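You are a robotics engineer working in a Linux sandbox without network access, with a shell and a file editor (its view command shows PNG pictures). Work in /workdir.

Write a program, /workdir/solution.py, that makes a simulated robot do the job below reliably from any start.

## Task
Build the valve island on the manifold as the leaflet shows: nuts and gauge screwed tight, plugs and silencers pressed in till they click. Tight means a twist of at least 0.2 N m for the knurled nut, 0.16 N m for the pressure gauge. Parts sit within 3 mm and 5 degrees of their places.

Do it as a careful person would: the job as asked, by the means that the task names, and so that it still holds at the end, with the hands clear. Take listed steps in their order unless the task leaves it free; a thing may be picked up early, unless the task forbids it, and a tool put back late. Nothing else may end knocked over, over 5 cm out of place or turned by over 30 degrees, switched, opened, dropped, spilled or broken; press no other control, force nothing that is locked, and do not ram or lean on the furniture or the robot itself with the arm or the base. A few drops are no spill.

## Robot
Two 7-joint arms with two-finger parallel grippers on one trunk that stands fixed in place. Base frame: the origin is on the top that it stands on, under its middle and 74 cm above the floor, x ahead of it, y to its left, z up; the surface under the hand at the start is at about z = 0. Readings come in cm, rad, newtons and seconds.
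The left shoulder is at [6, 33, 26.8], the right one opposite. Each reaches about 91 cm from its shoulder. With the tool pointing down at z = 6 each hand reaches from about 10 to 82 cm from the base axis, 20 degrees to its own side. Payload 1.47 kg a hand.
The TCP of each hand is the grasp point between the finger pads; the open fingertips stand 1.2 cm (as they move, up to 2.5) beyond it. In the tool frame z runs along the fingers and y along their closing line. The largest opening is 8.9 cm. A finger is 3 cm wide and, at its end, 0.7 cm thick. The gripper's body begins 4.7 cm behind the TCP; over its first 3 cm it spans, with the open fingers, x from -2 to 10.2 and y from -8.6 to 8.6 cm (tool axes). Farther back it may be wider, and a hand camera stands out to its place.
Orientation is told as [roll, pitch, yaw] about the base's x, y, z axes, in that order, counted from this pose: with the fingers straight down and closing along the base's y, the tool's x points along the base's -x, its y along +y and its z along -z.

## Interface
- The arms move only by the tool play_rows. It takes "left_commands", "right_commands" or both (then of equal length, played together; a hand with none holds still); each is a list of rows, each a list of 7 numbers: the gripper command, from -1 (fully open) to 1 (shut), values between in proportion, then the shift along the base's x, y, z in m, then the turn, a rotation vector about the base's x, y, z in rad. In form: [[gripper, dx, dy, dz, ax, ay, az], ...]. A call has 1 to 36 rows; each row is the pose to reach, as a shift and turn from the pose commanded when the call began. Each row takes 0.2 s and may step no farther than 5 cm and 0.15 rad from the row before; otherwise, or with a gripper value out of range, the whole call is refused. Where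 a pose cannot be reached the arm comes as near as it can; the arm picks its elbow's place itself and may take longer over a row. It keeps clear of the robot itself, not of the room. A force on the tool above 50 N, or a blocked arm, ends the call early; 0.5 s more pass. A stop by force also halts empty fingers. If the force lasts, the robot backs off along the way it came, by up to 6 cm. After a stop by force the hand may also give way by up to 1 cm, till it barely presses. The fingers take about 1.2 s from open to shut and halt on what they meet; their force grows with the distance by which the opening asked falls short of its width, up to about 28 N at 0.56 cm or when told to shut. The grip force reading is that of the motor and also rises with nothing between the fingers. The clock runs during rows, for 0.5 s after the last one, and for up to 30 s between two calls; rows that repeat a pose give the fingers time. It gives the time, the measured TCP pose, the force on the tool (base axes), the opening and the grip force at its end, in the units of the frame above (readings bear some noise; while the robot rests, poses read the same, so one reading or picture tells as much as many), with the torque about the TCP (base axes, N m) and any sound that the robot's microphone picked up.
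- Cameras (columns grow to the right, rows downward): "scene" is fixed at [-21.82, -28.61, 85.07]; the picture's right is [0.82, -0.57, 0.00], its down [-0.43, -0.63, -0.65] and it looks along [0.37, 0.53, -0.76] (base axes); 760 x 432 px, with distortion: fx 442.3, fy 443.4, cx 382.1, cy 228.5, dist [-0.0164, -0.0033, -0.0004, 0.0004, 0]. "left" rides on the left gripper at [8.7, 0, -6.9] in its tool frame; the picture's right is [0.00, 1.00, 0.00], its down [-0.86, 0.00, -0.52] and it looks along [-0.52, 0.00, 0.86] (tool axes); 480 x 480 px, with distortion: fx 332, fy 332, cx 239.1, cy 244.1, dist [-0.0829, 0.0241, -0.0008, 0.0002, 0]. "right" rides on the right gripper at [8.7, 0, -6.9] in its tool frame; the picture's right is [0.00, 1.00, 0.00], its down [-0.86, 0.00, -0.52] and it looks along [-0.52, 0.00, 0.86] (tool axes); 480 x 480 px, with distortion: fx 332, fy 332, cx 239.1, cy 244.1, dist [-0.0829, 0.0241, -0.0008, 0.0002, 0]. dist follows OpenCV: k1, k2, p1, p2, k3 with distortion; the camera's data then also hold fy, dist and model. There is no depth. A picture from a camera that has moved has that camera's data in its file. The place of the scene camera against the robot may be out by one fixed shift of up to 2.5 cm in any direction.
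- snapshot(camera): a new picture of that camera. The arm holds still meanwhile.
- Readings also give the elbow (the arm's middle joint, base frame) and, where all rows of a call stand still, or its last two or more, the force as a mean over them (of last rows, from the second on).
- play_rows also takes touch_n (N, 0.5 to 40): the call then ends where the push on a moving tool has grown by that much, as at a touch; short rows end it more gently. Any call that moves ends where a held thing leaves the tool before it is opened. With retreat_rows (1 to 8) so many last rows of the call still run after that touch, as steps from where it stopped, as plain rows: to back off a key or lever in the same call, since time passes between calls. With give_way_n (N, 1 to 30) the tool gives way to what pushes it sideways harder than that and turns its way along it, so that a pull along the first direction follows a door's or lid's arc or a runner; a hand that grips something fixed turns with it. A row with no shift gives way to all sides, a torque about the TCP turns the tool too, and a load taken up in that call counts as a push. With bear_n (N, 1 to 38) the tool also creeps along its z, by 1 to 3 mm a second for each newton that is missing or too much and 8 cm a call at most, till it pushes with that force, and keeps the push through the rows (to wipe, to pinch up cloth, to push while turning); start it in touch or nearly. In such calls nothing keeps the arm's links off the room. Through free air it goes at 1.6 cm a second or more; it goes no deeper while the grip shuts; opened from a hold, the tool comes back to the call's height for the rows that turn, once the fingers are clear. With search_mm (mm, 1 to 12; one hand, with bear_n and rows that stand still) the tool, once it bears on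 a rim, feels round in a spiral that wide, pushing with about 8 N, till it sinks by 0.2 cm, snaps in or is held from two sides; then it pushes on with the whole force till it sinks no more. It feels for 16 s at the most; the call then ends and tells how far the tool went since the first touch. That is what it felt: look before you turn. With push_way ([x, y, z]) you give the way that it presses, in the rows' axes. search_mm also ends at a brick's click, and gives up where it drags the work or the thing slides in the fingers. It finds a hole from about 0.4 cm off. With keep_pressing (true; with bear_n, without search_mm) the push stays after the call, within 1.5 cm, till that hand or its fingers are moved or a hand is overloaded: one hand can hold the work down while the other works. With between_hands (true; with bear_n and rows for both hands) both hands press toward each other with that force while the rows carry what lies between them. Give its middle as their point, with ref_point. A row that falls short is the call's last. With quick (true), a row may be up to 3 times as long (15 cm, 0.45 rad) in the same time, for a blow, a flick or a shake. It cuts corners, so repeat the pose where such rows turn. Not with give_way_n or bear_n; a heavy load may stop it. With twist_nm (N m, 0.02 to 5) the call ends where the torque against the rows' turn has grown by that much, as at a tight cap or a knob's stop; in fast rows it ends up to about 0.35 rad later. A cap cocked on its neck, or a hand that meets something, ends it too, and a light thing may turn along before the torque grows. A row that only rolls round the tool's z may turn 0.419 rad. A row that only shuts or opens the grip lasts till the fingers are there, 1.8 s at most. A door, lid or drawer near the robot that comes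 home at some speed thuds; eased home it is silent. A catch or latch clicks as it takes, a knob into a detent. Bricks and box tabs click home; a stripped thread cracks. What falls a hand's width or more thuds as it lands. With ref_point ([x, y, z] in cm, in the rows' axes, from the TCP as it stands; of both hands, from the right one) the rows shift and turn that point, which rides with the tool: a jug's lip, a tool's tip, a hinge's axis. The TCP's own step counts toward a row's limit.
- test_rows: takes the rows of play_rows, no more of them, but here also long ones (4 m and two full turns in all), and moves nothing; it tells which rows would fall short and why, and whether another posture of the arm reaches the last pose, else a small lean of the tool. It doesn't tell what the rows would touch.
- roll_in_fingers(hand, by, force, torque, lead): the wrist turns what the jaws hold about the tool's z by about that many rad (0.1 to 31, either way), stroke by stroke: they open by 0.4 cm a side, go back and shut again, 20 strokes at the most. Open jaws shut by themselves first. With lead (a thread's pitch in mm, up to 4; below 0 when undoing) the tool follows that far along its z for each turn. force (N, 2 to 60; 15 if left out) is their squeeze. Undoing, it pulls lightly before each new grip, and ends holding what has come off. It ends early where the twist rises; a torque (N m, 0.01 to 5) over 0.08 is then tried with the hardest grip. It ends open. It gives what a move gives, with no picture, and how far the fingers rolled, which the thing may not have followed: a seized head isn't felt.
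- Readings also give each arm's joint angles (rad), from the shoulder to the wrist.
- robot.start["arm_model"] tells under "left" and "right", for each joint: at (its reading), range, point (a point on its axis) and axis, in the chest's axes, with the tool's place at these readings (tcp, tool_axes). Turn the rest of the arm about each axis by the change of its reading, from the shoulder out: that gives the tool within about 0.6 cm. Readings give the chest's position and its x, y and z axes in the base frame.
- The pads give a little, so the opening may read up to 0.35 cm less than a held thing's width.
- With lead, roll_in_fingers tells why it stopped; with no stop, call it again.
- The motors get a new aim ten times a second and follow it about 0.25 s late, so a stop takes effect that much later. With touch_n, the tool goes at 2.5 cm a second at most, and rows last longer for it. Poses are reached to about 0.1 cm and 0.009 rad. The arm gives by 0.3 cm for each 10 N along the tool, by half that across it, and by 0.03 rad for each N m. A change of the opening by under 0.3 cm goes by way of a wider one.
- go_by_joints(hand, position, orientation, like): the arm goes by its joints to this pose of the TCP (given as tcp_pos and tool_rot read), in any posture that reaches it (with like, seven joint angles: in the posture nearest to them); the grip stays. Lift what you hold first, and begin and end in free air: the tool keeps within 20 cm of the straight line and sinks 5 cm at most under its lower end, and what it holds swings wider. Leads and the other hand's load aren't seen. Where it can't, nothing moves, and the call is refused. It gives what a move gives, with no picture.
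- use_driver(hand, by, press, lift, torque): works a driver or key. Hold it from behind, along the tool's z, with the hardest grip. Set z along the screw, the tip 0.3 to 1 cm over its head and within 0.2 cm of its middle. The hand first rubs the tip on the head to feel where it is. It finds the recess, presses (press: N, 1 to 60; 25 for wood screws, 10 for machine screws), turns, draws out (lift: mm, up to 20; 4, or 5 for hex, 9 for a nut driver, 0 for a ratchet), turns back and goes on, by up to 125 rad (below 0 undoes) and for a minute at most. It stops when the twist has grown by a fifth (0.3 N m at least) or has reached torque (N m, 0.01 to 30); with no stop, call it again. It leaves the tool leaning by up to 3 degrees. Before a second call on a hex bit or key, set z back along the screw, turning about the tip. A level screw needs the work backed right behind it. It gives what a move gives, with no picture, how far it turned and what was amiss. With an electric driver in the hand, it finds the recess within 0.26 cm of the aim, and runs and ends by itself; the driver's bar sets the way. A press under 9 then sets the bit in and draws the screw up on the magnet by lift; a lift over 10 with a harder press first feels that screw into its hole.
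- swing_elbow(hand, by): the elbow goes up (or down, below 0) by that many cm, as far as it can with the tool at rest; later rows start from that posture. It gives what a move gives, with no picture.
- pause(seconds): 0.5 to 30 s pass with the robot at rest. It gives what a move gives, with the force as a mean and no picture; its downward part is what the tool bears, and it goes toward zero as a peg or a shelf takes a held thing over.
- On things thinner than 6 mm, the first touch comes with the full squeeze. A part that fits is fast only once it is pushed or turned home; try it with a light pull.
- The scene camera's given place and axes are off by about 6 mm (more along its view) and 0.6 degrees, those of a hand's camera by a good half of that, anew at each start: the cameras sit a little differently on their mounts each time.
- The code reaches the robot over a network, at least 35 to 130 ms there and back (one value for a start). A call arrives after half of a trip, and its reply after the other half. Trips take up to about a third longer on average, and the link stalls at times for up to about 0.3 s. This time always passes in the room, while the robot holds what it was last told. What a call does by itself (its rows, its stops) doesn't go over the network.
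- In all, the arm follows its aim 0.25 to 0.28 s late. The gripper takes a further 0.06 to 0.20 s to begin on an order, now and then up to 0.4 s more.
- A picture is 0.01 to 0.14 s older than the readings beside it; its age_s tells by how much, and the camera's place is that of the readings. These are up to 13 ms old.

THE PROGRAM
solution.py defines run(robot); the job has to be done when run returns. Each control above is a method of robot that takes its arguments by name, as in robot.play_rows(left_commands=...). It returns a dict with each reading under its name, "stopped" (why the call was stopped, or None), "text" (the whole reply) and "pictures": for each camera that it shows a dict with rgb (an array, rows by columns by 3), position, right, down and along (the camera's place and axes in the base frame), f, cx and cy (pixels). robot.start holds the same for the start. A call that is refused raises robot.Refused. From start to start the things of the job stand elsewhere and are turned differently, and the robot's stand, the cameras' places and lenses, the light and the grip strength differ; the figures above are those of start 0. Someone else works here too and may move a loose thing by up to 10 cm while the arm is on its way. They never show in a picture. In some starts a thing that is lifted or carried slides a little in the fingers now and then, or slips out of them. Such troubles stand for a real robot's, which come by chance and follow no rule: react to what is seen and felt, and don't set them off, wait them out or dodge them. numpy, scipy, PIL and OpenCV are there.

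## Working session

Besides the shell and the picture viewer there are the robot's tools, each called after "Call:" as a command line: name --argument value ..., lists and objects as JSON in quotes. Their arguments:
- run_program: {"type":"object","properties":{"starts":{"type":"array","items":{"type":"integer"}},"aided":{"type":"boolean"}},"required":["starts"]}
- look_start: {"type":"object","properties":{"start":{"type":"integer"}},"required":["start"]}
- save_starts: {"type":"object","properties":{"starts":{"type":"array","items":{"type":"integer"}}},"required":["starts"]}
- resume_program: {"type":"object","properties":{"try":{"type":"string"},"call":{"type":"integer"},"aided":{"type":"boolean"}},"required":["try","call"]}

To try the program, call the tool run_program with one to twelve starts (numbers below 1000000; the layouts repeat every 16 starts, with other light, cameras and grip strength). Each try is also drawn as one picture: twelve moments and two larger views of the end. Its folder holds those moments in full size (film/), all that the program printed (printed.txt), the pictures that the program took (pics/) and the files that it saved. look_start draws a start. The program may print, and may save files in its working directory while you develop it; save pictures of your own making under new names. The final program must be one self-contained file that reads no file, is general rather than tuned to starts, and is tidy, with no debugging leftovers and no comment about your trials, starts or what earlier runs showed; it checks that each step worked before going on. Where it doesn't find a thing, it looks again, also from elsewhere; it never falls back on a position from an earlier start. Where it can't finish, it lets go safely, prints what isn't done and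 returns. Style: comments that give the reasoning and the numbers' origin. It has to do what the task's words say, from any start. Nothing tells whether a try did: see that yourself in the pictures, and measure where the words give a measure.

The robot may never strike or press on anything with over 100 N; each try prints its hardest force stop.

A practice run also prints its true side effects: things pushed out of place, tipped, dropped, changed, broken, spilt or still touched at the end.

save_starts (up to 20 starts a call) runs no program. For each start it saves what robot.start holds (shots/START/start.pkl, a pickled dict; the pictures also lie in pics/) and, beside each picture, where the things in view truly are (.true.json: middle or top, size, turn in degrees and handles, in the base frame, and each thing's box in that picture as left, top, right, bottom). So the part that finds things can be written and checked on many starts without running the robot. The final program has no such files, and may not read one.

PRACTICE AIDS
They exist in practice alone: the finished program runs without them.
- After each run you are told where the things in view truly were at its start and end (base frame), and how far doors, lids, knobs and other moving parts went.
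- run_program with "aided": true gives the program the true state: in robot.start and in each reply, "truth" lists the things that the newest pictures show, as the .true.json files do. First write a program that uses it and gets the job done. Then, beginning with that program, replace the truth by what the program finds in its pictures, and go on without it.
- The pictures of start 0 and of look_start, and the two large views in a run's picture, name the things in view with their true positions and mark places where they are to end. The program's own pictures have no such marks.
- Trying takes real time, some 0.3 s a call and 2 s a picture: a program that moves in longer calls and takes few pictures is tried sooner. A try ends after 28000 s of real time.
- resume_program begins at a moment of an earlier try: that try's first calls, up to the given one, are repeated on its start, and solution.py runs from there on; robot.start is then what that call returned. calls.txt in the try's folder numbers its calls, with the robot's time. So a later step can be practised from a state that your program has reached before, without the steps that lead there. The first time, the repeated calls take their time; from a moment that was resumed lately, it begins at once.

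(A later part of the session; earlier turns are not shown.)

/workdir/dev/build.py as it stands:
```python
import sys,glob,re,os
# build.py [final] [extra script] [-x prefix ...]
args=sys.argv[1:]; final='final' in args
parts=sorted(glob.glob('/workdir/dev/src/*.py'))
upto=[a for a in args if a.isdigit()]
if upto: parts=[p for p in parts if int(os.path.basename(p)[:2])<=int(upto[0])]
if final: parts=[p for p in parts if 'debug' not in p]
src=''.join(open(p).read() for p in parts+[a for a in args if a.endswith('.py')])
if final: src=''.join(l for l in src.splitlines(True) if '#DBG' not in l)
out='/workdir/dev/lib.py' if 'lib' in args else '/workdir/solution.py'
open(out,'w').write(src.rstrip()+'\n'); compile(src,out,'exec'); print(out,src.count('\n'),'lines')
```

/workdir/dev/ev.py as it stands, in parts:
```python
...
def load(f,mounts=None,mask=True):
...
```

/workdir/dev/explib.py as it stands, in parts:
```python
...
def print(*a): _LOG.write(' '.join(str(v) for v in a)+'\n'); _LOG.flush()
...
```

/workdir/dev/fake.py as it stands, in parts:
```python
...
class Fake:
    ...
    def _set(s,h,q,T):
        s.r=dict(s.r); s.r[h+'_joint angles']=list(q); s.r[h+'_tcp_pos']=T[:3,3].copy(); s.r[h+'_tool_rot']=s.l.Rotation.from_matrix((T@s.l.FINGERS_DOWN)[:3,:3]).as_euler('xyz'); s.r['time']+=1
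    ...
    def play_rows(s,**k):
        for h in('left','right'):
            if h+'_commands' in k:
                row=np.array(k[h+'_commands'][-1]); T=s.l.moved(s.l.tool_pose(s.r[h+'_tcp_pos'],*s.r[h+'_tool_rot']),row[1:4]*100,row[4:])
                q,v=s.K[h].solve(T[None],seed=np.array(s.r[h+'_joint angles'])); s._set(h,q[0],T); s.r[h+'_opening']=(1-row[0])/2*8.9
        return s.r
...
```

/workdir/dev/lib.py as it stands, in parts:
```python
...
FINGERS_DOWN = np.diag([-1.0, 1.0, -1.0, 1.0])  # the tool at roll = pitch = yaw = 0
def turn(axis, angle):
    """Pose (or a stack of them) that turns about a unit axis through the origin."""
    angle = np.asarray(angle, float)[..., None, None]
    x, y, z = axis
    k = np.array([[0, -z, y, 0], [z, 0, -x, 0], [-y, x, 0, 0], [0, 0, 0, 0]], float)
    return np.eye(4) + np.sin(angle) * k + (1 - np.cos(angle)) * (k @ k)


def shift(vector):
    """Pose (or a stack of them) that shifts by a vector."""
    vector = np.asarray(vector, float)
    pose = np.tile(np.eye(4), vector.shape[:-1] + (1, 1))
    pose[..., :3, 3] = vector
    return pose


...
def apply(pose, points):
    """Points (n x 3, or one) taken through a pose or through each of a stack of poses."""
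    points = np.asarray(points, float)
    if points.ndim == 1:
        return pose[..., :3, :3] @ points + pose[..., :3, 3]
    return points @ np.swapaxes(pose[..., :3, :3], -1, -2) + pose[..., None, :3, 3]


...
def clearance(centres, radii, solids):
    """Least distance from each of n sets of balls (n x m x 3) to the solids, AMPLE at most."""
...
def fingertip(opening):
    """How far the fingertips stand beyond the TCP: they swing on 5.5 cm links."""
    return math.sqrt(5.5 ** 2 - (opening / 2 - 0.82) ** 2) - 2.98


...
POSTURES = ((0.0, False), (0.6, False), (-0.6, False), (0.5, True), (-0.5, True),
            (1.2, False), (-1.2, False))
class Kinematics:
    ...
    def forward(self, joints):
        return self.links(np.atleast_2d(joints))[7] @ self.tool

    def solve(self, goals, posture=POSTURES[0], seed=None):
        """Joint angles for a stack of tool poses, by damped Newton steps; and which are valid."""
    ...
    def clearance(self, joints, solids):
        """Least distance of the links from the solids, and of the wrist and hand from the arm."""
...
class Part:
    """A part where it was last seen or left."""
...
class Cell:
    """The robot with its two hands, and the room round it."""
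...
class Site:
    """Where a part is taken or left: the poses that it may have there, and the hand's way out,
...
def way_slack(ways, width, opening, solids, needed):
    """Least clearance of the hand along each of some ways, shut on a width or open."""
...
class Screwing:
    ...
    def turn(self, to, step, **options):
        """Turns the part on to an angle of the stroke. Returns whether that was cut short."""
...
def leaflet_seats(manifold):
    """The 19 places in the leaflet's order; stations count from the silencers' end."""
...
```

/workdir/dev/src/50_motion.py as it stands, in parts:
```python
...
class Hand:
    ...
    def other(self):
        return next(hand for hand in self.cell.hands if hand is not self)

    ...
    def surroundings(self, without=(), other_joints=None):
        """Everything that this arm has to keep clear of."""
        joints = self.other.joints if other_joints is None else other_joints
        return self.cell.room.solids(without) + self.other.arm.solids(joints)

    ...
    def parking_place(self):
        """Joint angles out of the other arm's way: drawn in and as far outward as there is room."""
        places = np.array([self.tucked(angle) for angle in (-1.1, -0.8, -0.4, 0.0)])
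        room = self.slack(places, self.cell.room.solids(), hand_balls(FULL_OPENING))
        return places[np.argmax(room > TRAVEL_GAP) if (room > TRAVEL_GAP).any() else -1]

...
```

```bash
cd /workdir; cp solution.py /tmp/sol_020_again.py; cat > solution.py <<'E'
import numpy as np, re
np.set_printoptions(precision=2, suppress=True)
def run(robot):
    f=open('log.txt','w')
    def P(*a): f.write(' '.join(str(x) for x in a)+'\n'); f.flush()
    st={'r':robot.start}
    def pos(): return np.array(st['r']['right_tcp_pos'])
    def play(rows,**o):
        t0=st['r']['time']
        try: r=robot.play_rows(right_commands=[[1,*[float(v)/100 for v in d],0,0,0] for d in rows],**o)
        except robot.Refused as e: P('REFUSED',e); return
        st['r']=r
        extra=[l for l in r['text'].split('\n') if not l.startswith(('time','left','right_','right joints','chest','head','truth'))]
        P('  %.1f'%(r['time']-t0),o,pos(),np.array(r['right_tool_rot']),'F',r['right_ft_force'],r.get('right_mean force'),'T',r['right_torque'],extra)
        return r
    def goto(p,n=None):
        d=np.array(p)-pos(); n=n or max(2,int(np.ceil(np.linalg.norm(d)/1.0)))
        play([d*(i+1)/n for i in range(n)]+[d])
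    home=np.array([24.96,-2.57,13.45])
    goto(home)
    def up():
        goto([*pos()[:2],13.45])
    for dx,dy in [(0,0),(0.15,0),(-0.15,0),(0,0.15),(0,-0.15),(0.3,0),(-0.3,0),(0,0.3),(0,-0.3)]:
        P('SEARCH',dx,dy)
        goto(home+(dx,dy,0))
        play([(0,0,0)]*2,bear_n=12,search_mm=5)
        if dx==0 and dy==0:
            play([(0,0,0)]*2)
        up()
    for dx,dy in [(0,0),(0.12,0),(-0.12,0),(0,0.12),(0,-0.12)]:
        P('BEAR+GIVE',dx,dy)
        goto(home+(dx,dy,0))
        play([(0,0,0)]*15,bear_n=12,give_way_n=2)
        up()
    for dx,dy in [(0,0),(0.12,0),(-0.12,0),(0,0.12),(0,-0.12)]:
        P('BEAR',dx,dy)
        goto(home+(dx,dy,0))
        play([(0,0,0)]*15,bear_n=12)
        up()
E
```

```text
(no output)
```

Call:
resume_program --try "020_start44" --call 52 --aided true

```text
start 44: the program ran to its end; ended at 292 s after 59 calls; force stops 0; side effects: air valve1 is still touched; picture: runs/021_start44/film.png
truly, at the start (base frame, cm): blue lift valve middle [12.8, 2.0, 1.8], turned 77.0 degrees; black coil middle [33.7, 10.4, 1.4], turned 56.0 degrees; gold stroke valve middle [25.0, 18.6, 1.8], turned 7.0 degrees; black coil middle [6.4, 15.8, 1.4], turned 57.0 degrees; gold stroke valve middle [40.7, 6.9, 1.8], turned 2.0 degrees; black coil middle [23.7, 36.6, 1.4], turned -79.0 degrees; blue lift valve middle [41.4, 27.0, 1.8], turned 9.0 degrees; black coil middle [46.1, 35.8, 1.4], turned -80.0 degrees; knurled nut middle [36.0, -39.2, 2.8], turned -91.0 degrees; grey plug middle [37.7, -58.1, 1.6], turned -133.0 degrees; knurled nut middle [27.2, -41.1, 2.8], turned -102.0 degrees; grey plug middle [21.1, -60.9, 1.6], turned 89.0 degrees; knurled nut middle [27.2, -46.5, 2.8], turned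 -69.0 degrees; grey plug middle [42.1, -50.9, 1.1], turned 128.0 degrees; knurled nut middle [33.6, -51.7, 2.8], turned -109.0 degrees; grey plug middle [34.3, -26.5, 1.6], turned -24.0 degrees
truly, at the end (base frame, cm): blue lift valve middle [26.1, -2.9, 12.2], turned -89.0 degrees; black coil middle [33.7, 10.4, 1.4], turned 56.0 degrees; gold stroke valve middle [25.0, 18.6, 1.8], turned 7.0 degrees; black coil middle [6.4, 15.8, 1.4], turned 57.0 degrees; gold stroke valve middle [40.7, 6.9, 1.8], turned 2.0 degrees; black coil middle [23.7, 36.6, 1.4], turned -79.0 degrees; blue lift valve middle [41.4, 27.0, 1.8], turned 9.0 degrees; black coil middle [46.1, 35.8, 1.4], turned -80.0 degrees; knurled nut middle [36.0, -39.2, 2.8], turned -91.0 degrees; grey plug middle [37.7, -58.1, 1.6], turned -133.0 degrees; knurled nut middle [27.2, -41.1, 2.8], turned -102.0 degrees; grey plug middle [21.1, -60.9, 1.6], turned 89.0 degrees; grey plug middle [42.1, -50.9, 1.1], turned 128.0 degrees; knurled nut middle [33.6, -51.7, 2.8], turned -109.0 degrees; grey plug middle [34.3, -26.5, 1.6], turned -24.0 degrees; white silencer middle [38.8, -11.7, 2.3], turned 103.0 degrees
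```

```bash
cd /workdir; cat runs/021_start44/log.txt | cut -c1-520
```

```text
  1.8 {} [24.82 -2.63 13.4 ] [0. 0. 0.] F [-0.3, 0.1, -0.7] None T [0.03, 0.02, 0.03] []
SEARCH 0 0
  1.2 {} [25.02 -2.59 13.46] [0. 0. 0.] F [-0.1, 0.8, -1.1] None T [0.02, -0.01, -0.03] []
  5.5 {'bear_n': 12, 'search_mm': 5} [24.9  -2.58  5.99] [ 0.    0.   -0.01] F [-0.7, -1.7, 1.4] [-0.4, -0.64, 1.26] T [0.04, 0.11, 0.03] ['the right tool went since the first touch: [-0.1, -0.05, -6.97]', 'stopped in row 2 (right hand): it sank and bears again, or is held from two sides; the commanded pose is now the measured one']
  1.0 {} [24.91 -2.59  5.99] [ 0.    0.   -0.01] F [-0.4, -1.0, 2.9] [-0.19, -0.31, 0.5] T [0.01, 0.15, 0.04] []
  2.4 {} [24.94 -2.5  13.38] [ 0.    0.   -0.01] F [0.4, -0.5, -1.9] None T [0.0, 0.03, 0.0] []
SEARCH 0.15 0
  1.2 {} [25.06 -2.67 13.47] [ 0.    0.   -0.01] F [0.8, -0.1, -2.3] None T [-0.05, 0.01, -0.01] []
  5.5 {'bear_n': 12, 'search_mm': 5} [24.85 -2.6   5.98] [ 0.01  0.   -0.  ] F [0.5, -0.5, -0.6] [-0.55, -0.05, 1.21] T [0.0, 0.02, -0.02] ['the right tool went since the first touch: [-0.17, -0.09, -7.0]', 'stopped in row 2 (right hand): it sank and bears again, or is held from two sides; the commanded pose is now the measured one']
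  2.4 {} [24.84 -2.65 13.47] [ 0.01 -0.   -0.  ] F [-0.4, 1.1, -1.6] None T [0.01, -0.01, 0.05] []
SEARCH -0.15 0
  1.2 {} [24.88 -2.46 13.41] [ 0.01  0.   -0.  ] F [-0.1, 0.2, -2.5] None T [0.04, 0.02, 0.02] []
  6.0 {'bear_n': 12, 'search_mm': 5} [24.93 -2.58  5.94] [-0.  0.  0.] F [-0.3, 0.1, -1.9] [-0.11, -0.53, 2.21] T [-0.01, 0.04, 0.06] ['the right tool went since the first touch: [0.01, -0.07, -6.93]', 'stopped in row 2 (right hand): it sank and bears again, or is held from two sides; the commanded pose is now the measured one']
  2.4 {} [24.91 -2.69 13.52] [-0.    0.01  0.01] F [-0.1, -0.5, -1.8] None T [0.01, 0.02, 0.0] []
SEARCH 0 0.15
  1.2 {} [24.91 -2.37 13.4 ] [-0.    0.01  0.01] F [0.6, 0.3, -1.9] None T [-0.04, -0.01, 0.02] []
  6.9 {'bear_n': 12, 'search_mm': 5} [24.91 -2.56  5.96] [-0.01  0.    0.  ] F [-0.1, 0.0, 1.6] [0.0, -0.71, 2.29] T [0.0, -0.1, 0.02] ['the right tool went since the first touch: [-0.12, -0.34, -7.08]', 'stopped in row 2 (right hand): it sank and bears again, or is held from two sides; the commanded pose is now the measured one']
  2.4 {} [24.84 -2.68 13.57] [-0.01  0.   -0.  ] F [0.1, 0.4, -1.9] None T [0.0, 0.01, 0.0] []
SEARCH 0 -0.15
  1.2 {} [25.02 -2.74 13.32] [-0.01 -0.   -0.  ] F [0.3, 0.1, -1.0] None T [-0.02, 0.01, -0.04] []
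  5.2 {'bear_n': 12, 'search_mm': 5} [24.89 -2.6   5.93] [-0.01 -0.    0.01] F [0.3, 1.3, -0.1] [-0.43, 0.02, 1.07] T [0.01, -0.02, -0.01] ['the right tool went since the first touch: [-0.06, 0.01, -6.94]', 'stopped in row 2 (right hand): it sank and bears again, or is held from two sides; the commanded pose is now the measured one']
  2.4 {} [24.84 -2.66 13.59] [-0.01 -0.    0.01] F [-0.5, -0.5, -1.4] None T [0.0, 0.03, 0.01] []
SEARCH 0.3 0
  1.2 {} [25.26 -2.55 13.42] [-0.01 -0.    0.01] F [-0.7, 0.7, -1.3] None T [-0.03, -0.01, 0.01] []
  10.2 {'bear_n': 12, 'search_mm': 5} [24.93 -2.59  5.94] [-0.    0.01  0.01] F [1.4, -0.6, 2.2] [-0.01, -0.16, 3.87] T [-0.09, 0.08, 0.01] ['the right tool went since the first touch: [-0.44, -0.21, -7.08]', 'stopped in row 2 (right hand): it sank and bears again, or is held from two sides; the commanded pose is now the measured one']
  2.4 {} [24.94 -2.7  13.4 ] [-0.    0.01  0.01] F [-0.4, 0.0, -1.6] None T [-0.01, -0.01, 0.04] []
SEARCH -0.3 0
  1.2 {} [24.63 -2.48 13.51] [-0.    0.01  0.01] F [-0.2, 0.9, -1.5] None T [0.02, 0.01, 0.0] []
  8.5 {'bear_n': 12, 'search_mm': 5} [24.94 -2.59  5.92] [-0.01  0.01  0.  ] F [-0.5, -0.6, -0.1] [-0.14, -0.23, 2.37] T [0.0, -0.03, 0.0] ['the right tool went since the first touch: [0.21, -0.29, -7.06]', 'stopped in row 2 (right hand): it sank and bears again, or is held from two sides; the commanded pose is now the measured one']
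  2.3 {} [24.99 -2.48 13.46] [-0.01  0.01  0.  ] F [0.1, 0.1, -2.0] None T [0.0, -0.03, 0.02] []
SEARCH 0 0.3
  1.2 {} [24.92 -2.32 13.45] [-0.01  0.01  0.  ] F [-0.9, 0.1, -2.2] None T [0.0, 0.0, -0.02] []
  7.7 {'bear_n': 12, 'search_mm': 5} [24.97 -2.57  5.9 ] [-0.01  0.03  0.01] F [-0.3, 0.8, -0.3] [-0.46, -0.29, 2.9] T [0.04, -0.05, 0.02] ['the right tool went since the first touch: [0.03, -0.29, -7.07]', 'stopped in row 2 (right hand): it sank and bears again, or is held from two sides; the commanded pose is now the measured one']
  2.4 {} [25.02 -2.63 13.44] [-0.01  0.03  0.01] F [0.5, -0.4, -1.7] None T [-0.01, 0.0, 0.0] []
SEARCH 0 -0.3
  1.2 {} [24.91 -2.86 13.45] [-0.01  0.03  0.01] F [-0.5, -0.6, -1.8] None T [0.02, 0.02, 0.03] []
  24.6 {'bear_n': 12, 'search_mm': 5} [24.95 -2.64  5.88] [0.02 0.02 0.02] F [4.6, 15.5, -2.2] [1.28, 3.27, 2.65] T [0.33, -0.03, -0.75] ['the right tool went since the first touch: [0.0, -0.06, -0.04]']
  2.4 {} [24.56 -3.61 13.02] [-0.    0.03  0.04] F [0.1, 0.1, -0.7] None T [0.05, -0.09, 0.04] []
BEAR+GIVE 0 0
  1.1 {} [24.95 -2.4  13.5 ] [-0.    0.03  0.04] F [0.5, -0.4, -1.3] None T [0.0, 0.03, -0.02] []
  3.6 {'bear_n': 12, 'give_way_n': 2} [24.86 -2.24 12.63] [-0.02 -0.03  0.04] F [-3.4, 2.6, 8.8] [-1.53, -0.6, 8.53] T [-0.02, -0.24, 0.09] []
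  1.2 {} [24.83 -2.55 12.88] [-0.02 -0.02  0.03] F [-0.9, 0.2, -1.3] None T [0.0, -0.01, 0.0] []
BEAR+GIVE 0.12 0
  1.2 {} [25.04 -2.5  13.35] [-0.02 -0.02  0.03] F [-0.1, 0.3, -1.3] None T [0.02, 0.02, 0.0] []
  3.6 {'bear_n': 12, 'give_way_n': 2} [25.11 -2.31 12.43] [-0.02 -0.08  0.04] F [-3.5, 0.1, 9.9] [-1.94, -0.5, 8.46] T [-0.04, -0.24, 0.01] []
  1.2 {} [25.11 -2.69 12.82] [-0.02 -0.07  0.03] F [-0.5, 0.5, -1.0] None T [0.0, 0.01, -0.01] []
BEAR+GIVE -0.12 0
  1.2 {} [24.8  -2.48 13.49] [-0.02 -0.07  0.03] F [0.2, 0.0, -1.9] None T [-0.01, 0.05, 0.02] []
  3.6 {'bear_n': 12, 'give_way_n': 2} [24.97 -2.32 12.14] [-0.03 -0.12  0.03] F [-3.6, 1.1, 8.9] [-1.89, -0.15, 7.67] T [-0.03, -0.26, 0.01] []
  1.2 {} [24.9  -2.6  12.74] [-0.03 -0.11  0.03] F [-0.3, 0.1, -2.0] None T [-0.02, 0.01, 0.02] []
BEAR+GIVE 0 0.12
  1.2 {} [25.02 -2.43 13.56] [-0.03 -0.11  0.03] F [-0.5, 0.2, -1.1] None T [-0.01, 0.0, -0.01] []
  3.5 {'bear_n': 12, 'give_way_n': 2} [25.11 -2.27 11.99] [-0.04 -0.16  0.03] F [-2.3, 0.5, 7.4] [-2.49, 0.15, 7.46] T [-0.05, -0.24, 0.0] []
  1.2 {} [25.21 -2.5  12.92] [-0.05 -0.15  0.03] F [-0.1, -0.5, -2.2] None T [0.0, 0.02, -0.04] []
BEAR+GIVE 0 -0.12
  1.2 {} [24.95 -2.74 13.42] [-0.05 -0.15  0.03] F [-0.2, 0.6, -1.1] None T [0.0, 0.02, 0.02] []
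  3.6 {'bear_n': 12, 'give_way_n': 2} [25.1  -2.64 11.81] [-0.04 -0.19  0.02] F [-3.2, 1.0, 8.2] [-2.81, -0.41, 7.19] T [0.03, -0.21, 0.04] []
  1.2 {} [25.13 -2.9  12.94] [-0.05 -0.18  0.02] F [0.7, -0.4, -0.9] None T [-0.03, 0.02, -0.05] []
BEAR 0 0
  1.2 {} [24.96 -2.57 13.48] [-0.05 -0.18  0.02] F [-0.1, -0.4, -0.8] None T [0.02, -0.01, 0.05] []
  3.6 {'bear_n': 12} [25.31 -2.49 11.83] [-0.04 -0.19  0.02] F [-5.3, -1.0, 10.0] [-4.04, -1.13, 7.43] T [0.0, -0.19, -0.03] []
  1.2 {} [25.27 -2.78 12.97] [-0.05 -0.18  0.02] F [0.0, -0.2, -0.8] None T [0.02, 0.04, -0.01] []
BEAR 0.12 0
  1.2 {} [25.11 -2.53 13.43] [-0.05 -0.18  0.02] F [0.5, 0.5, -1.9] None T [-0.01, 0.04, 0.03] []
  3.6 {'bear_n': 12} [25.43 -2.44 11.83] [-0.04 -0.19  0.02] F [-5.5, -0.6, 9.3] [-3.97, -1.29, 7.46] T [-0.08, -0.21, -0.05] []
  1.2 {} [25.52 -2.64 12.88] [-0.05 -0.18  0.02] F [0.4, -0.5, -1.7] None T [0.03, -0.01, -0.01] []
BEAR -0.12 0
  1.2 {} [24.78 -2.5  13.57] [-0.05 -0.18  0.02] F [-0.7, -0.2, -1.9] None T [0.0, 0.01, -0.02] []
  3.9 {'bear_n': 12} [25.17 -2.46 11.63] [-0.04 -0.19  0.02] F [-5.3, -0.5, 9.0] [-3.72, -0.83, 6.72] T [-0.04, -0.24, -0.04] []
  1.2 {} [25.26 -2.6  12.84] [-0.05 -0.18  0.02] F [0.9, 0.2, -1.4] None T [-0.02, 0.0, 0.02] []
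BEAR 0 0.12
  1.2 {} [24.94 -2.37 13.45] [-0.05 -0.18  0.02] F [0.3, -1.0, -2.8] None T [0.01, 0.02, 0.0] []
  3.6 {'bear_n': 12} [25.31 -2.35 11.59] [-0.04 -0.19  0.02] F [-5.0, -0.7, 9.6] [-3.87, -1.09, 6.86] T [-0.04, -0.22, -0.03] []
  1.1 {} [25.32 -2.52 12.83] [-0.05 -0.18  0.02] F [0.7, 0.0, -1.4] None T [0.01, -0.02, 0.0] []
BEAR 0 -0.12
  1.3 {} [25.01 -2.62 13.54] [-0.05 -0.18  0.02] F [0.7, 0.3, -1.3] None T [0.02, 0.02, 0.0] []
  3.5 {'bear_n': 12} [25.4  -2.61 11.6 ] [-0.04 -0.19  0.02] F [-4.2, 0.0, 7.4] [-3.62, -1.9, 7.0] T [0.01, -0.16, -0.04] []
  1.2 {} [25.42 -2.83 12.92] [-0.05 -0.18  0.02] F [0.2, -0.1, -1.2] None T [-0.01, -0.03, 0.02] []
```

```bash
cd /workdir; cp /tmp/sol_020.py solution.py; cat dev/l4.py | head -40; cat dev/fake.py | head -60; grep -n "SEAT gauge" -A40 runs/020_start47/log.txt | cut -c1-330 | grep -v "rows\|picture" | head -40
```

```text
from ev import *
from fake import Fake
def setup(d):
    st=pickle.load(open(d+'/start.pkl','rb')); F=Fake(lib,st); c=Cell(F); R,m=room_of(d); c.room=R
    for h in c.hands: h.mount=m[h.name]
    for h in c.hands:
        q=h.parking_place(); F._set(h.name,q,h.arm.forward(q)[0]); c.reply=F.r; h.aim=h.pose; h.parked=True
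    R.parts=[Part(KINDS[k],T,max(s,15)) for k,T,s in pickle.load(open(d+'/parts.pkl','rb'))]
    return c,R
if __name__=='__main__':
  for k in KINDS:
    t=time.time(); g=grasps_for(k); print(k.name,len(g.costs),'%.2f'%(time.time()-t),g.costs.min())
  SE=[(k,flat(0,y,2.8),7.0) for k,y in zip((BLUE_VALVE,GOLD_VALVE,GOLD_VALVE,BLUE_VALVE),STATIONS)]+[(COIL,flat(.2,y,5.8),4.0) for y in STATIONS]+[(NUT,flat(2.4,y,8.6),1.2) for y in STATIONS]+[(PLUG,flat(-2.2,y,7.82),.78) for y in STATIONS]+[(SILENCER,flat(x,y,1.42),1.38) for x,y in SILENCER_HOLES]+[(GAUGE,flat(0,-15,1.7),1.1)]
  for d in DIRS[int(sys.argv[1]):int(sys.argv[2])]:
    c,R=setup(d); out=[]; t0=time.time()
    for kind,T,depth in SE:
        T=R.manifold@T; best=(NO_PLAN,None); cand=[p for p in R.parts if p.kind is kind and not p.fitted]
        for p in cand:
            P=plan_grasp(c.hands,kind,grasps_for(kind),[Site(same_poses(kind,p.pose),1.2,7,(1.2,.6)),Site(same_poses(kind,T),depth+.6,4)],R.solids([p]))
            if P.cost<best[0].cost: best=(P,p)
            if P.cost<3.5: break
        P,p=best
        if p is None:
            if cand: p=cand[0]; out.append('NONE %s %s t%.0f'%(kind.name,p.middle,math.degrees(tilt_of(p.pose))))
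            else: p=Part(kind,T); R.parts.append(p)
        else:
            a,b=P.accesses
            if P.cost>5: out.append('%s %s t%.0f %s cost %.1f (%.1f %.1f) w%.1f leans %.0f %.0f q3 %.1f %.1f J6 %.1f %.1f J7 %.1f %.1f'%(kind.name,p.middle,math.degrees(tilt_of(p.pose)),P.hand.name[0],P.cost,a.cost,b.cost,P.faces.width,math.degrees(lean_of(a.way[0])),math.degrees(lean_of(b.way[0])),a.joints[2],b.joints[2],a.joints[5],b.joints[5],a.joints[6],b.joints[6]))
        p.pose=T; p.fitted=True
    print(d[-2:],R.manifold[:2,3],'%.0fs'%(time.time()-t0)); print('\n'.join('    '+o for o in out),flush=True)
# a kinematic stand-in for the robot: no physics, blank pictures. For checking plans offline.
import pickle,numpy as np,copy
class Refused(Exception): pass
class Fake:
    Refused=Refused
    def __init__(s,lib,start):
        s.l=lib; s.start=start; s.r={k:v for k,v in start.items()}; s.K={n:lib.Kinematics(start,n) for n in('left','right')}; s.r['stopped']=None; s.r['text']=''
    def _set(s,h,q,T):
        s.r=dict(s.r); s.r[h+'_joint angles']=list(q); s.r[h+'_tcp_pos']=T[:3,3].copy(); s.r[h+'_tool_rot']=s.l.Rotation.from_matrix((T@s.l.FINGERS_DOWN)[:3,:3]).as_euler('xyz'); s.r['time']+=1
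    def go_by_joints(s,hand,position,orientation,like):
        s._set(hand,np.array(like),s.l.tool_pose(position,*orientation)); return s.r
    def play_rows(s,**k):
        for h in('left','right'):
            if h+'_commands' in k:
                row=np.array(k[h+'_commands'][-1]); T=s.l.moved(s.l.tool_pose(s.r[h+'_tcp_pos'],*s.r[h+'_tool_rot']),row[1:4]*100,row[4:])
                q,v=s.K[h].solve(T[None],seed=np.array(s.r[h+'_joint angles'])); s._set(h,q[0],T); s.r[h+'_opening']=(1-row[0])/2*8.9
        return s.r
    def snapshot(s,camera): return {'pictures':s.start['pictures']}
1469:1975.5 SEAT gauge
1470-1975.5    plan gauge [ 41.29 -41.73   2.1 ] tilt 90 sharp 23 direct right cost 11.7 w4.2 1.2 at [ 42.53 -40.5    4.09] lean 15 open 5.4 q [-0.07  0.    0.    2.35 -0.23  0.98 -0.69] | 10.4 at [ 24.54 -37.41   5.39] lean 75 open 5.0 q [-0.25  0.58 -1.2   2.79  1.    1.82  2.94]
1471-1984.3      r go dq 0.00 [23.23, -6.26, 16.57] err [-0.05  0.05  0.04] F [-0.2, -0.3, 0.5] Tz -0.04 op 2.36 0.10 q3,7 0.05 -0.20  
1472-1986.5      r go dq 0.08 [43.82, -39.3, 12.05] err [-0.01 -0.07  0.  ] F [0.5, -0.4, -1.0] Tz -0.04 op 2.36 0.00 q3,7 -0.08 -0.69  
1475-1988.4    gone coil [  5.02 -78.47   1.38] -3.93 0.76 None
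1476-1988.4    seen True sharp 17 
1477-1988.4    plan gauge [ 41.3  -41.77   2.1 ] tilt 90 sharp 17 direct right cost 11.2 w4.2 0.8 at [ 42.53 -40.53   4.09] lean 15 open 5.4 q [-0.06 -0.    0.    2.36 -0.24  0.97 -0.7 ] | 10.3 at [ 24.54 -37.41   5.39] lean 75 open 5.0 q [-0.25  0.58 -1.2   2.79  1.    1.82  2.94]
1483-2002.8    gripped gauge support 0.70 [-0.04 -0.02  0.12] [0. 0. 0.] 
1486-2005.8    plan gauge [ 41.3  -41.77   2.1 ] tilt 90 sharp 17 direct right cost 10.3 w4.2 10.3 at [ 24.52 -37.43   5.36] lean 75 open 5.0 q [-0.25  0.59 -1.2   2.79  1.    1.82  2.94]
1487-2007.9      r go dq 0.02 [43.79, -39.21, 34.01] err [-0.06 -0.01 -0.03] F [0.2, 0.8, -0.4] Tz 0.01 op 4.10 21.50 q3,7 -0.06 -0.81  
1488-2010.5      r go dq 0.15 [34.58, -41.94, 20.24] err [ 0.01 -0.01  0.  ] F [0.8, -0.3, -1.0] Tz 0.01 op 4.10 21.40 q3,7 -0.21 0.13  
1489-2012.0      r go dq 0.02 [29.96, -41.27, 16.22] err [-0.   -0.    0.02] F [0.2, 0.2, -1.1] Tz 0.04 op 4.10 21.40 q3,7 -0.48 0.60  
1490-2013.6      r go dq 0.06 [26.39, -39.94, 13.64] err [-0.01  0.04  0.03] F [-0.8, -0.9, -0.5] Tz -0.02 op 4.10 21.40 q3,7 -0.58 1.07  
1491-2015.2      r go dq 0.01 [24.08, -38.73, 11.93] err [-0.05 -0.   -0.03] F [1.0, 0.3, -0.4] Tz 0.00 op 4.10 21.50 q3,7 -0.77 1.54  
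1492-2016.8      r go dq 0.03 [22.97, -38.15, 10.75] err [-0.01 -0.03  0.03] F [-0.2, -0.6, -0.6] Tz 0.00 op 4.10 21.10 q3,7 -0.90 2.00  
1493-2018.3      r go dq 0.01 [22.41, -38.57, 9.5] err [-0.01 -0.01 -0.02] F [0.5, 0.5, -0.4] Tz 0.00 op 4.10 21.20 q3,7 -1.06 2.48  
1494-2019.9      r go dq 0.00 [21.78, -40.15, 8.22] err [-0.   -0.    0.03] F [-0.6, -0.7, -0.1] Tz 0.04 op 4.10 21.80 q3,7 -1.20 2.94  
1496-2019.9    hold gauge support 0.71 
1500-2026.6       height 0.95 
1505-2032.1       height 0.91 
```

```bash
cd /workdir; export OMP_NUM_THREADS=1 OPENBLAS_NUM_THREADS=1; python dev/build.py lib >/dev/null; cat dev/ev.py | head -40; cat > /tmp/g1.py <<'E'
import sys; sys.path.insert(0,'/workdir/dev')
from ev import *
from fake import Fake
def setup2(d):
    st=pickle.load(open(d+'/start.pkl','rb')); F=Fake(lib,st); c=Cell(F); R=c.room
    R.manifold,R.plate,R.leaflet,R.low,R.high,R.right_limit,m=pickle.load(open(d+'/room.pkl','rb'))
    for h in c.hands: h.mount=m[h.name]
    for h in c.hands:
        q=h.parking_place(); F._set(h.name,q,h.arm.forward(q)[0]); c.reply=F.r; h.aim=h.pose; h.parked=True
    return c,R
if __name__=='__main__':
  import glob
  for d in sorted(glob.glob('/workdir/runs/020_start*')):
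    try: c,R=setup2(d)
    except Exception as e: print(d,e); continue
    p=apply(R.manifold,(0,-15,0)); print(d[-2:],R.manifold[:2,3],p[:2],[np.linalg.norm(p-h.arm.foot).round(1) for h in c.hands], R.low, R.right_limit)
E
python /tmp/g1.py
```

```text
# helpers for offline evaluation
import sys,glob,pickle,time,os; sys.path.insert(0,'/workdir/dev')
from lib import *
import lib
lib._LOG[0]=open('/tmp/ev_log.txt','w')
class Stub: pass
_cells={}
def cell_for(f):
    dd=os.path.dirname(f)
    if dd not in _cells:
        c=Stub(); c.robot=Stub(); c.robot.start=c.reply=pickle.load(open(dd+'/start.pkl','rb')); c.hands=[Hand(c,'left'),Hand(c,'right')]; _cells[dd]=c
    return _cells[dd]
def load(f,mounts=None,mask=True):
    d=pickle.load(open(f,'rb')); p=dict(d['pic']); p['rgb']=cv2.imdecode(p['rgb'],1); h=d['cam']
    if h=='scene': P=Picture(p,camera_pose(p),np.eye(4))
    else:
        tool=tool_pose(d[h+'_tcp_pos'],*d[h+'_tool_rot'])
        P=Picture(p,tool,inverse(tool)@d['pose'] if mounts is None else mounts[h])
        if mask:
            c=cell_for(f); c.reply=d

            c.hands[h=='right'].hide_robot(P)
    P.d=d; P.hand=h; P.truth=d['truth']; P.f=f; return P
def save(name,ims,cols=None,scale=1):
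    ims=[cv2.resize(i,None,fx=scale,fy=scale,interpolation=cv2.INTER_CUBIC if scale>1 else cv2.INTER_AREA) if scale!=1 else i for i in ims]
    ims=[np.dstack([i]*3) if i.ndim==2 else i for i in ims]; cols=cols or len(ims)
    H=max(i.shape[0] for i in ims);W=max(i.shape[1] for i in ims)
    ims=[cv2.copyMakeBorder(i,0,H-i.shape[0],0,W-i.shape[1],0) for i in ims]
    while len(ims)%cols: ims.append(ims[0]*0)
    cv2.imwrite(name,np.vstack([np.hstack(ims[i:i+cols]) for i in range(0,len(ims),cols)])[...,::-1])
def load_old(f):
    d=pickle.load(open(f,'rb')); h=d['cam']; tool=tool_pose(d[h+'_tcp_pos'],*d[h+'_tool_rot'])
    v=np.array({'left':[0.009,-0.054,-0.135,-0.003,0.005,-0.003],'right':[0.447,0.196,0.67,-0.005,-0.002,0.001]}[h])
    m=frame((0,1,0),unit((-.856,0,-.517)),unit((-.517,0,.856)),(8.65,0,-6.93))@shift(v[:3])@turn_by(v[3:])
    P=Picture(d['pictures'][h],tool,m); P.d=d; P.hand=h; P.truth=d.get('truth'); P.f=f; return P
def overlay(P,shape,pose,size=300,span=None,colour=(255,0,255),gain=1.0,txt=None):
    mid=apply(pose,shape.middle); c=P.project(mid); half=span or 1.1*shape.radius*P.focal[0]/np.linalg.norm(mid-P.eye); s=size/2/half
    M=np.array([[s,0,size/2-s*c[0]],[0,s,size/2-s*c[1]]]); im=cv2.warpAffine(P.rgb,M,(size,size),flags=cv2.INTER_CUBIC)
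    if gain!=1: im=(255*(im/255.)**(1/gain)).astype(np.uint8)
    pts=shape.edges(pose,P)[0]
44 [ 26.01 -10.99] [ 26.03 -25.99] [np.float64(62.3), np.float64(21.2)] [ -8. -76.] -80.75939200014153
45 [30.99 24.02] [31.07  9.02] [np.float64(34.7), np.float64(48.9)] [ -4.5 -41. ] -46.5076
46 [30.99 24.01] [31.04  9.01] [np.float64(34.7), np.float64(48.9)] [ -4. -41.] -46.4876
47 [ 26.   -21.01] [ 25.95 -36.01] [np.float64(71.8), np.float64(20.2)] [ -8. -86.] -80.73858841421352
48 [20.99 24.  ] [21.07  9.  ] [np.float64(28.3), np.float64(44.6)] [ -8. -41.] -46.52
49 [ 26.01 -21.  ] [ 26.02 -36.  ] [np.float64(71.8), np.float64(20.2)] [ -8. -85.] -80.72780226166851
/workdir/runs/020_start50 [Errno 2] No such file or directory: '/workdir/runs/020_start50/room.pkl'
51 [31. 24.] [31.  9.] [np.float64(34.7), np.float64(48.9)] [ -4. -40.] -46.5
52 [ 26.02 -20.99] [ 26.01 -35.99] [np.float64(71.8), np.float64(20.2)] [ -8. -85.] -80.71215233309458
53 [30.99 24.  ] [31.  9.] [np.float64(34.7), np.float64(48.9)] [ -4. -41.] -46.4976
54 [ 25.99 -11.01] [ 25.99 -26.01] [np.float64(62.3), np.float64(21.2)] [ -8. -46.] -58.252941657136006
55 [ 26.01 -11.  ] [ 26. -26.] [np.float64(62.3), np.float64(21.2)] [ -8. -47.] -59.71923062758546
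```

```bash
cd /workdir; export OMP_NUM_THREADS=1 OPENBLAS_NUM_THREADS=1; cat > /tmp/g2.py <<'E'
import sys; sys.path.insert(0,'/tmp')
from g1 import *
c,R=setup2('/workdir/runs/020_start47')
seats=leaflet_seats(R.manifold)
for s in seats: p=Part(s.kind,s.pose,20); p.fitted=True; s.part=p; R.parts.append(p)
seat=seats[-1]; width=4.2
rolls = turn(Z, -np.arange(16) * math.pi / 8)
tools = seat.pose @ shift((0,0,1.9)) @ rolls @ FINGERS_DOWN @ shift(-fingertip(width) * Z)
print(tools[0,:3,3])
ways = Site(None, 3.5, 4.0).ways(tools)
print('hand slack',way_slack(ways, width, 5.1, R.solids([seat.part]), -5))
for h in c.hands:
  solids=h.surroundings(other_joints=h.other.parking_place())
  for post in list(POSTURES)+[(0,True),(1e-3,True),(1.2,True),(-1.2,True),(1.8,False),(-1.8,False),(2.4,False),(-2.4,False),(3.0,False),(1.8,True),(-1.8,True)]:
    for k in (0,3):
        q,v=h.arm.solve(ways[k],post)
        err=np.linalg.norm(h.arm.forward(q)[:,:3,3]-ways[k][:,:3,3],axis=1)
        sl=h.arm.clearance(q,solids)
        print(h.name,post,k,'valid',''.join('x' if a else '.' for a in v),'err %.2f'%err[4],'q',q[4],'slack %.1f'%sl[4])
E
python /tmp/g2.py
```

```text
[ 25.95 -36.01   5.97]
hand slack [-0.29 -1.09  0.65  0.65  0.65  0.65 -0.41 -1.4  -0.29 -1.09  0.65  0.65  0.65  0.65 -0.41 -1.4 ]
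left (0.0, False) 0 valid ................ err 0.00 q [ 1.29  1.2   0.    0.66 -0.    1.29  2.86] slack -0.7
left (0.0, False) 3 valid ................ err 0.33 q [ 1.29  1.27  0.    0.31 -0.    1.56  2.86] slack 1.9
left (0.6, False) 0 valid ................ err 0.00 q [ 1.1   1.26  0.6   0.63 -0.58  1.36  3.02] slack 0.4
left (0.6, False) 3 valid ................ err 0.47 q [ 1.13  1.19  0.6   0.52 -0.56  1.5   2.99] slack 2.6
left (-0.6, False) 0 valid ................ err 0.00 q [ 1.48  1.26 -0.6   0.63  0.58  1.36  2.7 ] slack -1.6
left (-0.6, False) 3 valid ................ err 0.47 q [ 1.44  1.19 -0.6   0.52  0.55  1.5   2.72] slack 1.2
left (0.5, True) 0 valid ................ err 15.65 q [ 1.09  1.15  0.5   0.88  2.63 -1.18 -0.01] slack -5.8
left (0.5, True) 3 valid ................ err 17.42 q [ 1.11  1.09  0.5   0.82  2.66 -1.35  0.01] slack -4.1
left (-0.5, True) 0 valid ................ err 15.64 q [ 1.49  1.15 -0.5   0.88 -2.63 -1.18 -0.55] slack -5.1
left (-0.5, True) 3 valid ................ err 17.42 q [ 1.47  1.09 -0.5   0.82 -2.66 -1.35 -0.58] slack -4.6
left (1.2, False) 0 valid ................ err 0.00 q [ 1.    1.41  1.2   0.58 -1.17  1.51  3.11] slack 1.0
left (1.2, False) 3 valid ................ err 0.68 q [ 1.02  1.3   1.2   0.54 -1.12  1.62  3.09] slack 3.0
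left (-1.2, False) 0 valid ................ err 0.00 q [ 1.57  1.41 -1.2   0.58  1.17  1.51  2.61] slack -2.1
left (-1.2, False) 3 valid ................ err 0.69 q [ 1.56  1.3  -1.2   0.54  1.12  1.62  2.62] slack -0.5
left (0, True) 0 valid ................ err 14.40 q [ 1.29  1.09  0.    0.86  3.14 -1.11 -0.29] slack -4.8
left (0, True) 3 valid ................ err 15.69 q [ 1.29  1.04  0.    0.79  3.14 -1.28 -0.29] slack -3.4
left (0.001, True) 0 valid ................ err 14.40 q [ 1.29  1.09  0.    0.86  3.14 -1.11 -0.28] slack -4.8
left (0.001, True) 3 valid ................ err 15.69 q [ 1.29  1.04  0.    0.79 -3.14 -1.28 -0.28] slack -3.4
left (1.2, True) 0 valid ................ err 15.68 q [ 1.07  1.44  1.2   0.59  1.93 -1.53  0.07] slack -7.4
left (1.2, True) 3 valid ................ err 13.18 q [ 1.12  1.35  1.2   0.47  1.91 -1.53 -0.  ] slack -4.4
left (-1.2, True) 0 valid ................ err 15.68 q [ 1.51  1.44 -1.2   0.59 -1.93 -1.53 -0.64] slack -4.4
left (-1.2, True) 3 valid ................ err 17.73 q [ 1.65  1.31 -1.2   0.87 -2.02 -1.51 -0.76] slack -4.4
left (1.8, False) 0 valid ................ err 0.00 q [-1.56 -1.45  1.8   0.57  1.31  1.55  2.6 ] slack -2.1
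left (1.8, False) 3 valid ................ err 0.71 q [-1.57 -1.33  1.8   0.54  1.25  1.65  2.61] slack -0.8
left (-1.8, False) 0 valid ................ err 0.00 q [-2.15 -1.45 -1.8   0.57 -1.31  1.55  3.12] slack 1.1
left (-1.8, False) 3 valid ................ err 0.71 q [-2.13 -1.33 -1.8   0.54 -1.26  1.65  3.11] slack 3.0
left (2.4, False) 0 valid ................ err 0.00 q [-1.63 -1.29  2.4   0.62  0.72  1.39  2.67] slack -1.8
left (2.4, False) 3 valid ................ err 0.48 q [-1.75 -1.3   2.4   0.32  0.71  1.6   2.74] slack 1.4
left (-2.4, False) 0 valid ................ err 0.00 q [-2.07 -1.29 -2.4   0.62 -0.72  1.39  3.05] slack 0.6
left (-2.4, False) 3 valid ................ err 0.48 q [-1.96 -1.3  -2.4   0.32 -0.71  1.6   2.97] slack 2.5
left (3.0, False) 0 valid ................ err 0.00 q [-1.8  -1.2   3.    0.65  0.14  1.29  2.82] slack -1.0
left (3.0, False) 3 valid ................ err 0.33 q [-1.83 -1.26  3.    0.32  0.13  1.56  2.83] slack 1.8
left (1.8, True) 0 valid ................ err 16.14 q [-1.75 -1.52  1.8   0.3  -1.78 -1.62 -0.5 ] slack -4.5
left (1.8, True) 3 valid ................ err 19.19 q [-1.81 -1.46  1.8   0.19 -1.8  -1.8  -0.48] slack -4.0
left (-1.8, True) 0 valid ................ err 16.15 q [-1.95 -1.52 -1.8   0.3   1.78 -1.62 -0.07] slack -6.4
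left (-1.8, True) 3 valid ................ err 19.20 q [-1.89 -1.46 -1.8   0.19  1.8  -1.8  -0.09] slack -4.7
right (0.0, False) 0 valid ................ err 0.00 q [-0.15 -0.7   0.    3.17  0.    0.67 -1.72] slack 3.0
right (0.0, False) 3 valid .xxxxxxxxxxxxxxx err 0.00 q [-0.15 -0.97  0.    3.04  0.    1.07 -1.72] slack 3.0
right (0.6, False) 0 valid ................ err 0.00 q [-0.52 -0.76  0.6   3.14  0.6   0.76 -2.09] slack 2.0
right (0.6, False) 3 valid xxxxxxxxxxxxxxxx err 0.00 q [-0.7  -1.11  0.6   3.01  0.57  1.22 -2.18] slack 3.0
right (-0.6, False) 0 valid ................ err 0.00 q [ 0.22 -0.76 -0.6   3.14 -0.6   0.76 -1.35] slack 3.0
right (-0.6, False) 3 valid xxxxxxxxxxxxxxx. err 0.00 q [ 0.4  -1.11 -0.6   3.01 -0.57  1.22 -1.25] slack 3.0
right (0.5, True) 0 valid ................ err 0.00 q [-0.67 -0.06  0.5   2.66 -3.09 -0.53  1.36] slack 3.0
right (0.5, True) 3 valid xxxxxxxxx.xxxxxx err 0.00 q [-0.76 -0.3   0.5   2.6  -2.95 -0.81  1.16] slack 3.0
right (-0.5, True) 0 valid ................ err 0.00 q [ 0.37 -0.06 -0.5   2.66  3.09 -0.53  1.49] slack 3.0
right (-0.5, True) 3 valid xxxxxxxx.xxxxxxx err 0.00 q [ 0.46 -0.3  -0.5   2.6   2.95 -0.81  1.69] slack 3.0
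right (1.2, False) 0 valid xx.xxxxxxxxxxxxx err 0.00 q [-0.99 -1.23  1.2   3.07  1.18  1.25 -2.48] slack -2.3
right (1.2, False) 3 valid ................ err 3.99 q [-1.24 -1.64  1.2   2.93  1.12  1.73 -2.71] slack -0.8
right (-1.2, False) 0 valid xxxxxxxxxxxxxxxx err 0.00 q [ 0.69 -1.23 -1.2   3.07 -1.18  1.26 -0.95] slack 3.0
right (-1.2, False) 3 valid ................ err 4.00 q [ 0.94 -1.64 -1.2   2.93 -1.12  1.73 -0.73] slack 3.0
right (0, True) 0 valid ................ err 0.00 q [-0.15 -0.05  0.    2.66 -3.14 -0.53  1.42] slack 3.0
right (0, True) 3 valid ................ err 0.00 q [-0.15 -0.25  0.    2.59 -3.14 -0.8   1.42] slack 3.0
right (0.001, True) 0 valid ................ err 0.00 q [-0.15 -0.05  0.    2.66 -3.14 -0.53  1.42] slack 3.0
right (0.001, True) 3 valid ................ err 0.00 q [-0.15 -0.25  0.    2.59 -3.14 -0.8   1.42] slack 3.0
right (1.2, True) 0 valid xxxxxxxxxxxxxxxx err 0.00 q [-1.48 -0.17  1.2   2.68 -2.83 -0.55  1.02] slack 3.0
right (1.2, True) 3 valid ................ err 3.38 q [-2.08 -1.57  1.2   2.79 -1.88 -1.69 -0.27] slack 3.0
right (-1.2, True) 0 valid xxxxxxx.xxxxxxxx err 0.00 q [ 1.18 -0.18 -1.2   2.68  2.82 -0.55  1.83] slack 3.0
right (-1.2, True) 3 valid ................ err 3.40 q [ 1.78 -1.57 -1.2   2.79  1.88 -1.69  3.12] slack 3.0
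right (1.8, False) 0 valid xxxxxxxxxxxxxx.x err 0.00 q [-2.32  1.61  1.8   3.04 -1.35  1.63 -0.85] slack -1.3
right (1.8, False) 3 valid ................ err 6.18 q [-2.02  2.3   1.8   2.9  -1.35  2.33 -0.47] slack -2.1
right (-1.8, False) 0 valid xxxxxxxxxxxxxxxx err 0.00 q [ 2.02  1.61 -1.8   3.04  1.35  1.63 -2.59] slack -2.4
right (-1.8, False) 3 valid ................ err 6.22 q [ 1.71  2.3  -1.8   2.89  1.35  2.33 -2.97] slack -1.4
right (2.4, False) 0 valid ................ err 0.00 q [-2.82  0.81  2.4   3.13 -0.73  0.82 -1.26] slack 1.3
right (2.4, False) 3 valid xxxxxxxxxxxxxxx. err 0.00 q [-2.59  1.21  2.4   2.99 -0.71  1.33 -1.12] slack 3.0
right (-2.4, False) 0 valid ................ err 0.00 q [ 2.52  0.81 -2.4   3.13  0.73  0.82 -2.18] slack 1.7
right (-2.4, False) 3 valid xx.xxxxxxxxxxxxx err 0.00 q [ 2.29  1.21 -2.4   2.99  0.71  1.33 -2.32] slack 3.0
right (3.0, False) 0 valid ................ err 0.00 q [ 3.07  0.7   3.    3.17 -0.15  0.68 -1.63] slack 3.0
right (3.0, False) 3 valid ................ err 0.00 q [ 3.11  0.98  3.    3.04 -0.13  1.08 -1.61] slack 3.0
right (1.8, True) 0 valid ................ err 0.20 q [-1.75  0.29  1.8   2.69  2.62 -0.6   2.08] slack 3.0
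right (1.8, True) 3 valid ................ err 7.55 q [-1.86  0.09  1.8   2.42  3.05 -0.7   1.59] slack 3.0
right (-1.8, True) 0 valid ................ err 0.20 q [ 1.45  0.3  -1.8   2.69 -2.62 -0.6   0.76] slack 3.0
right (-1.8, True) 3 valid ................ err 7.49 q [ 1.56  0.09 -1.8   2.42 -3.05 -0.7   1.26] slack 3.0
```

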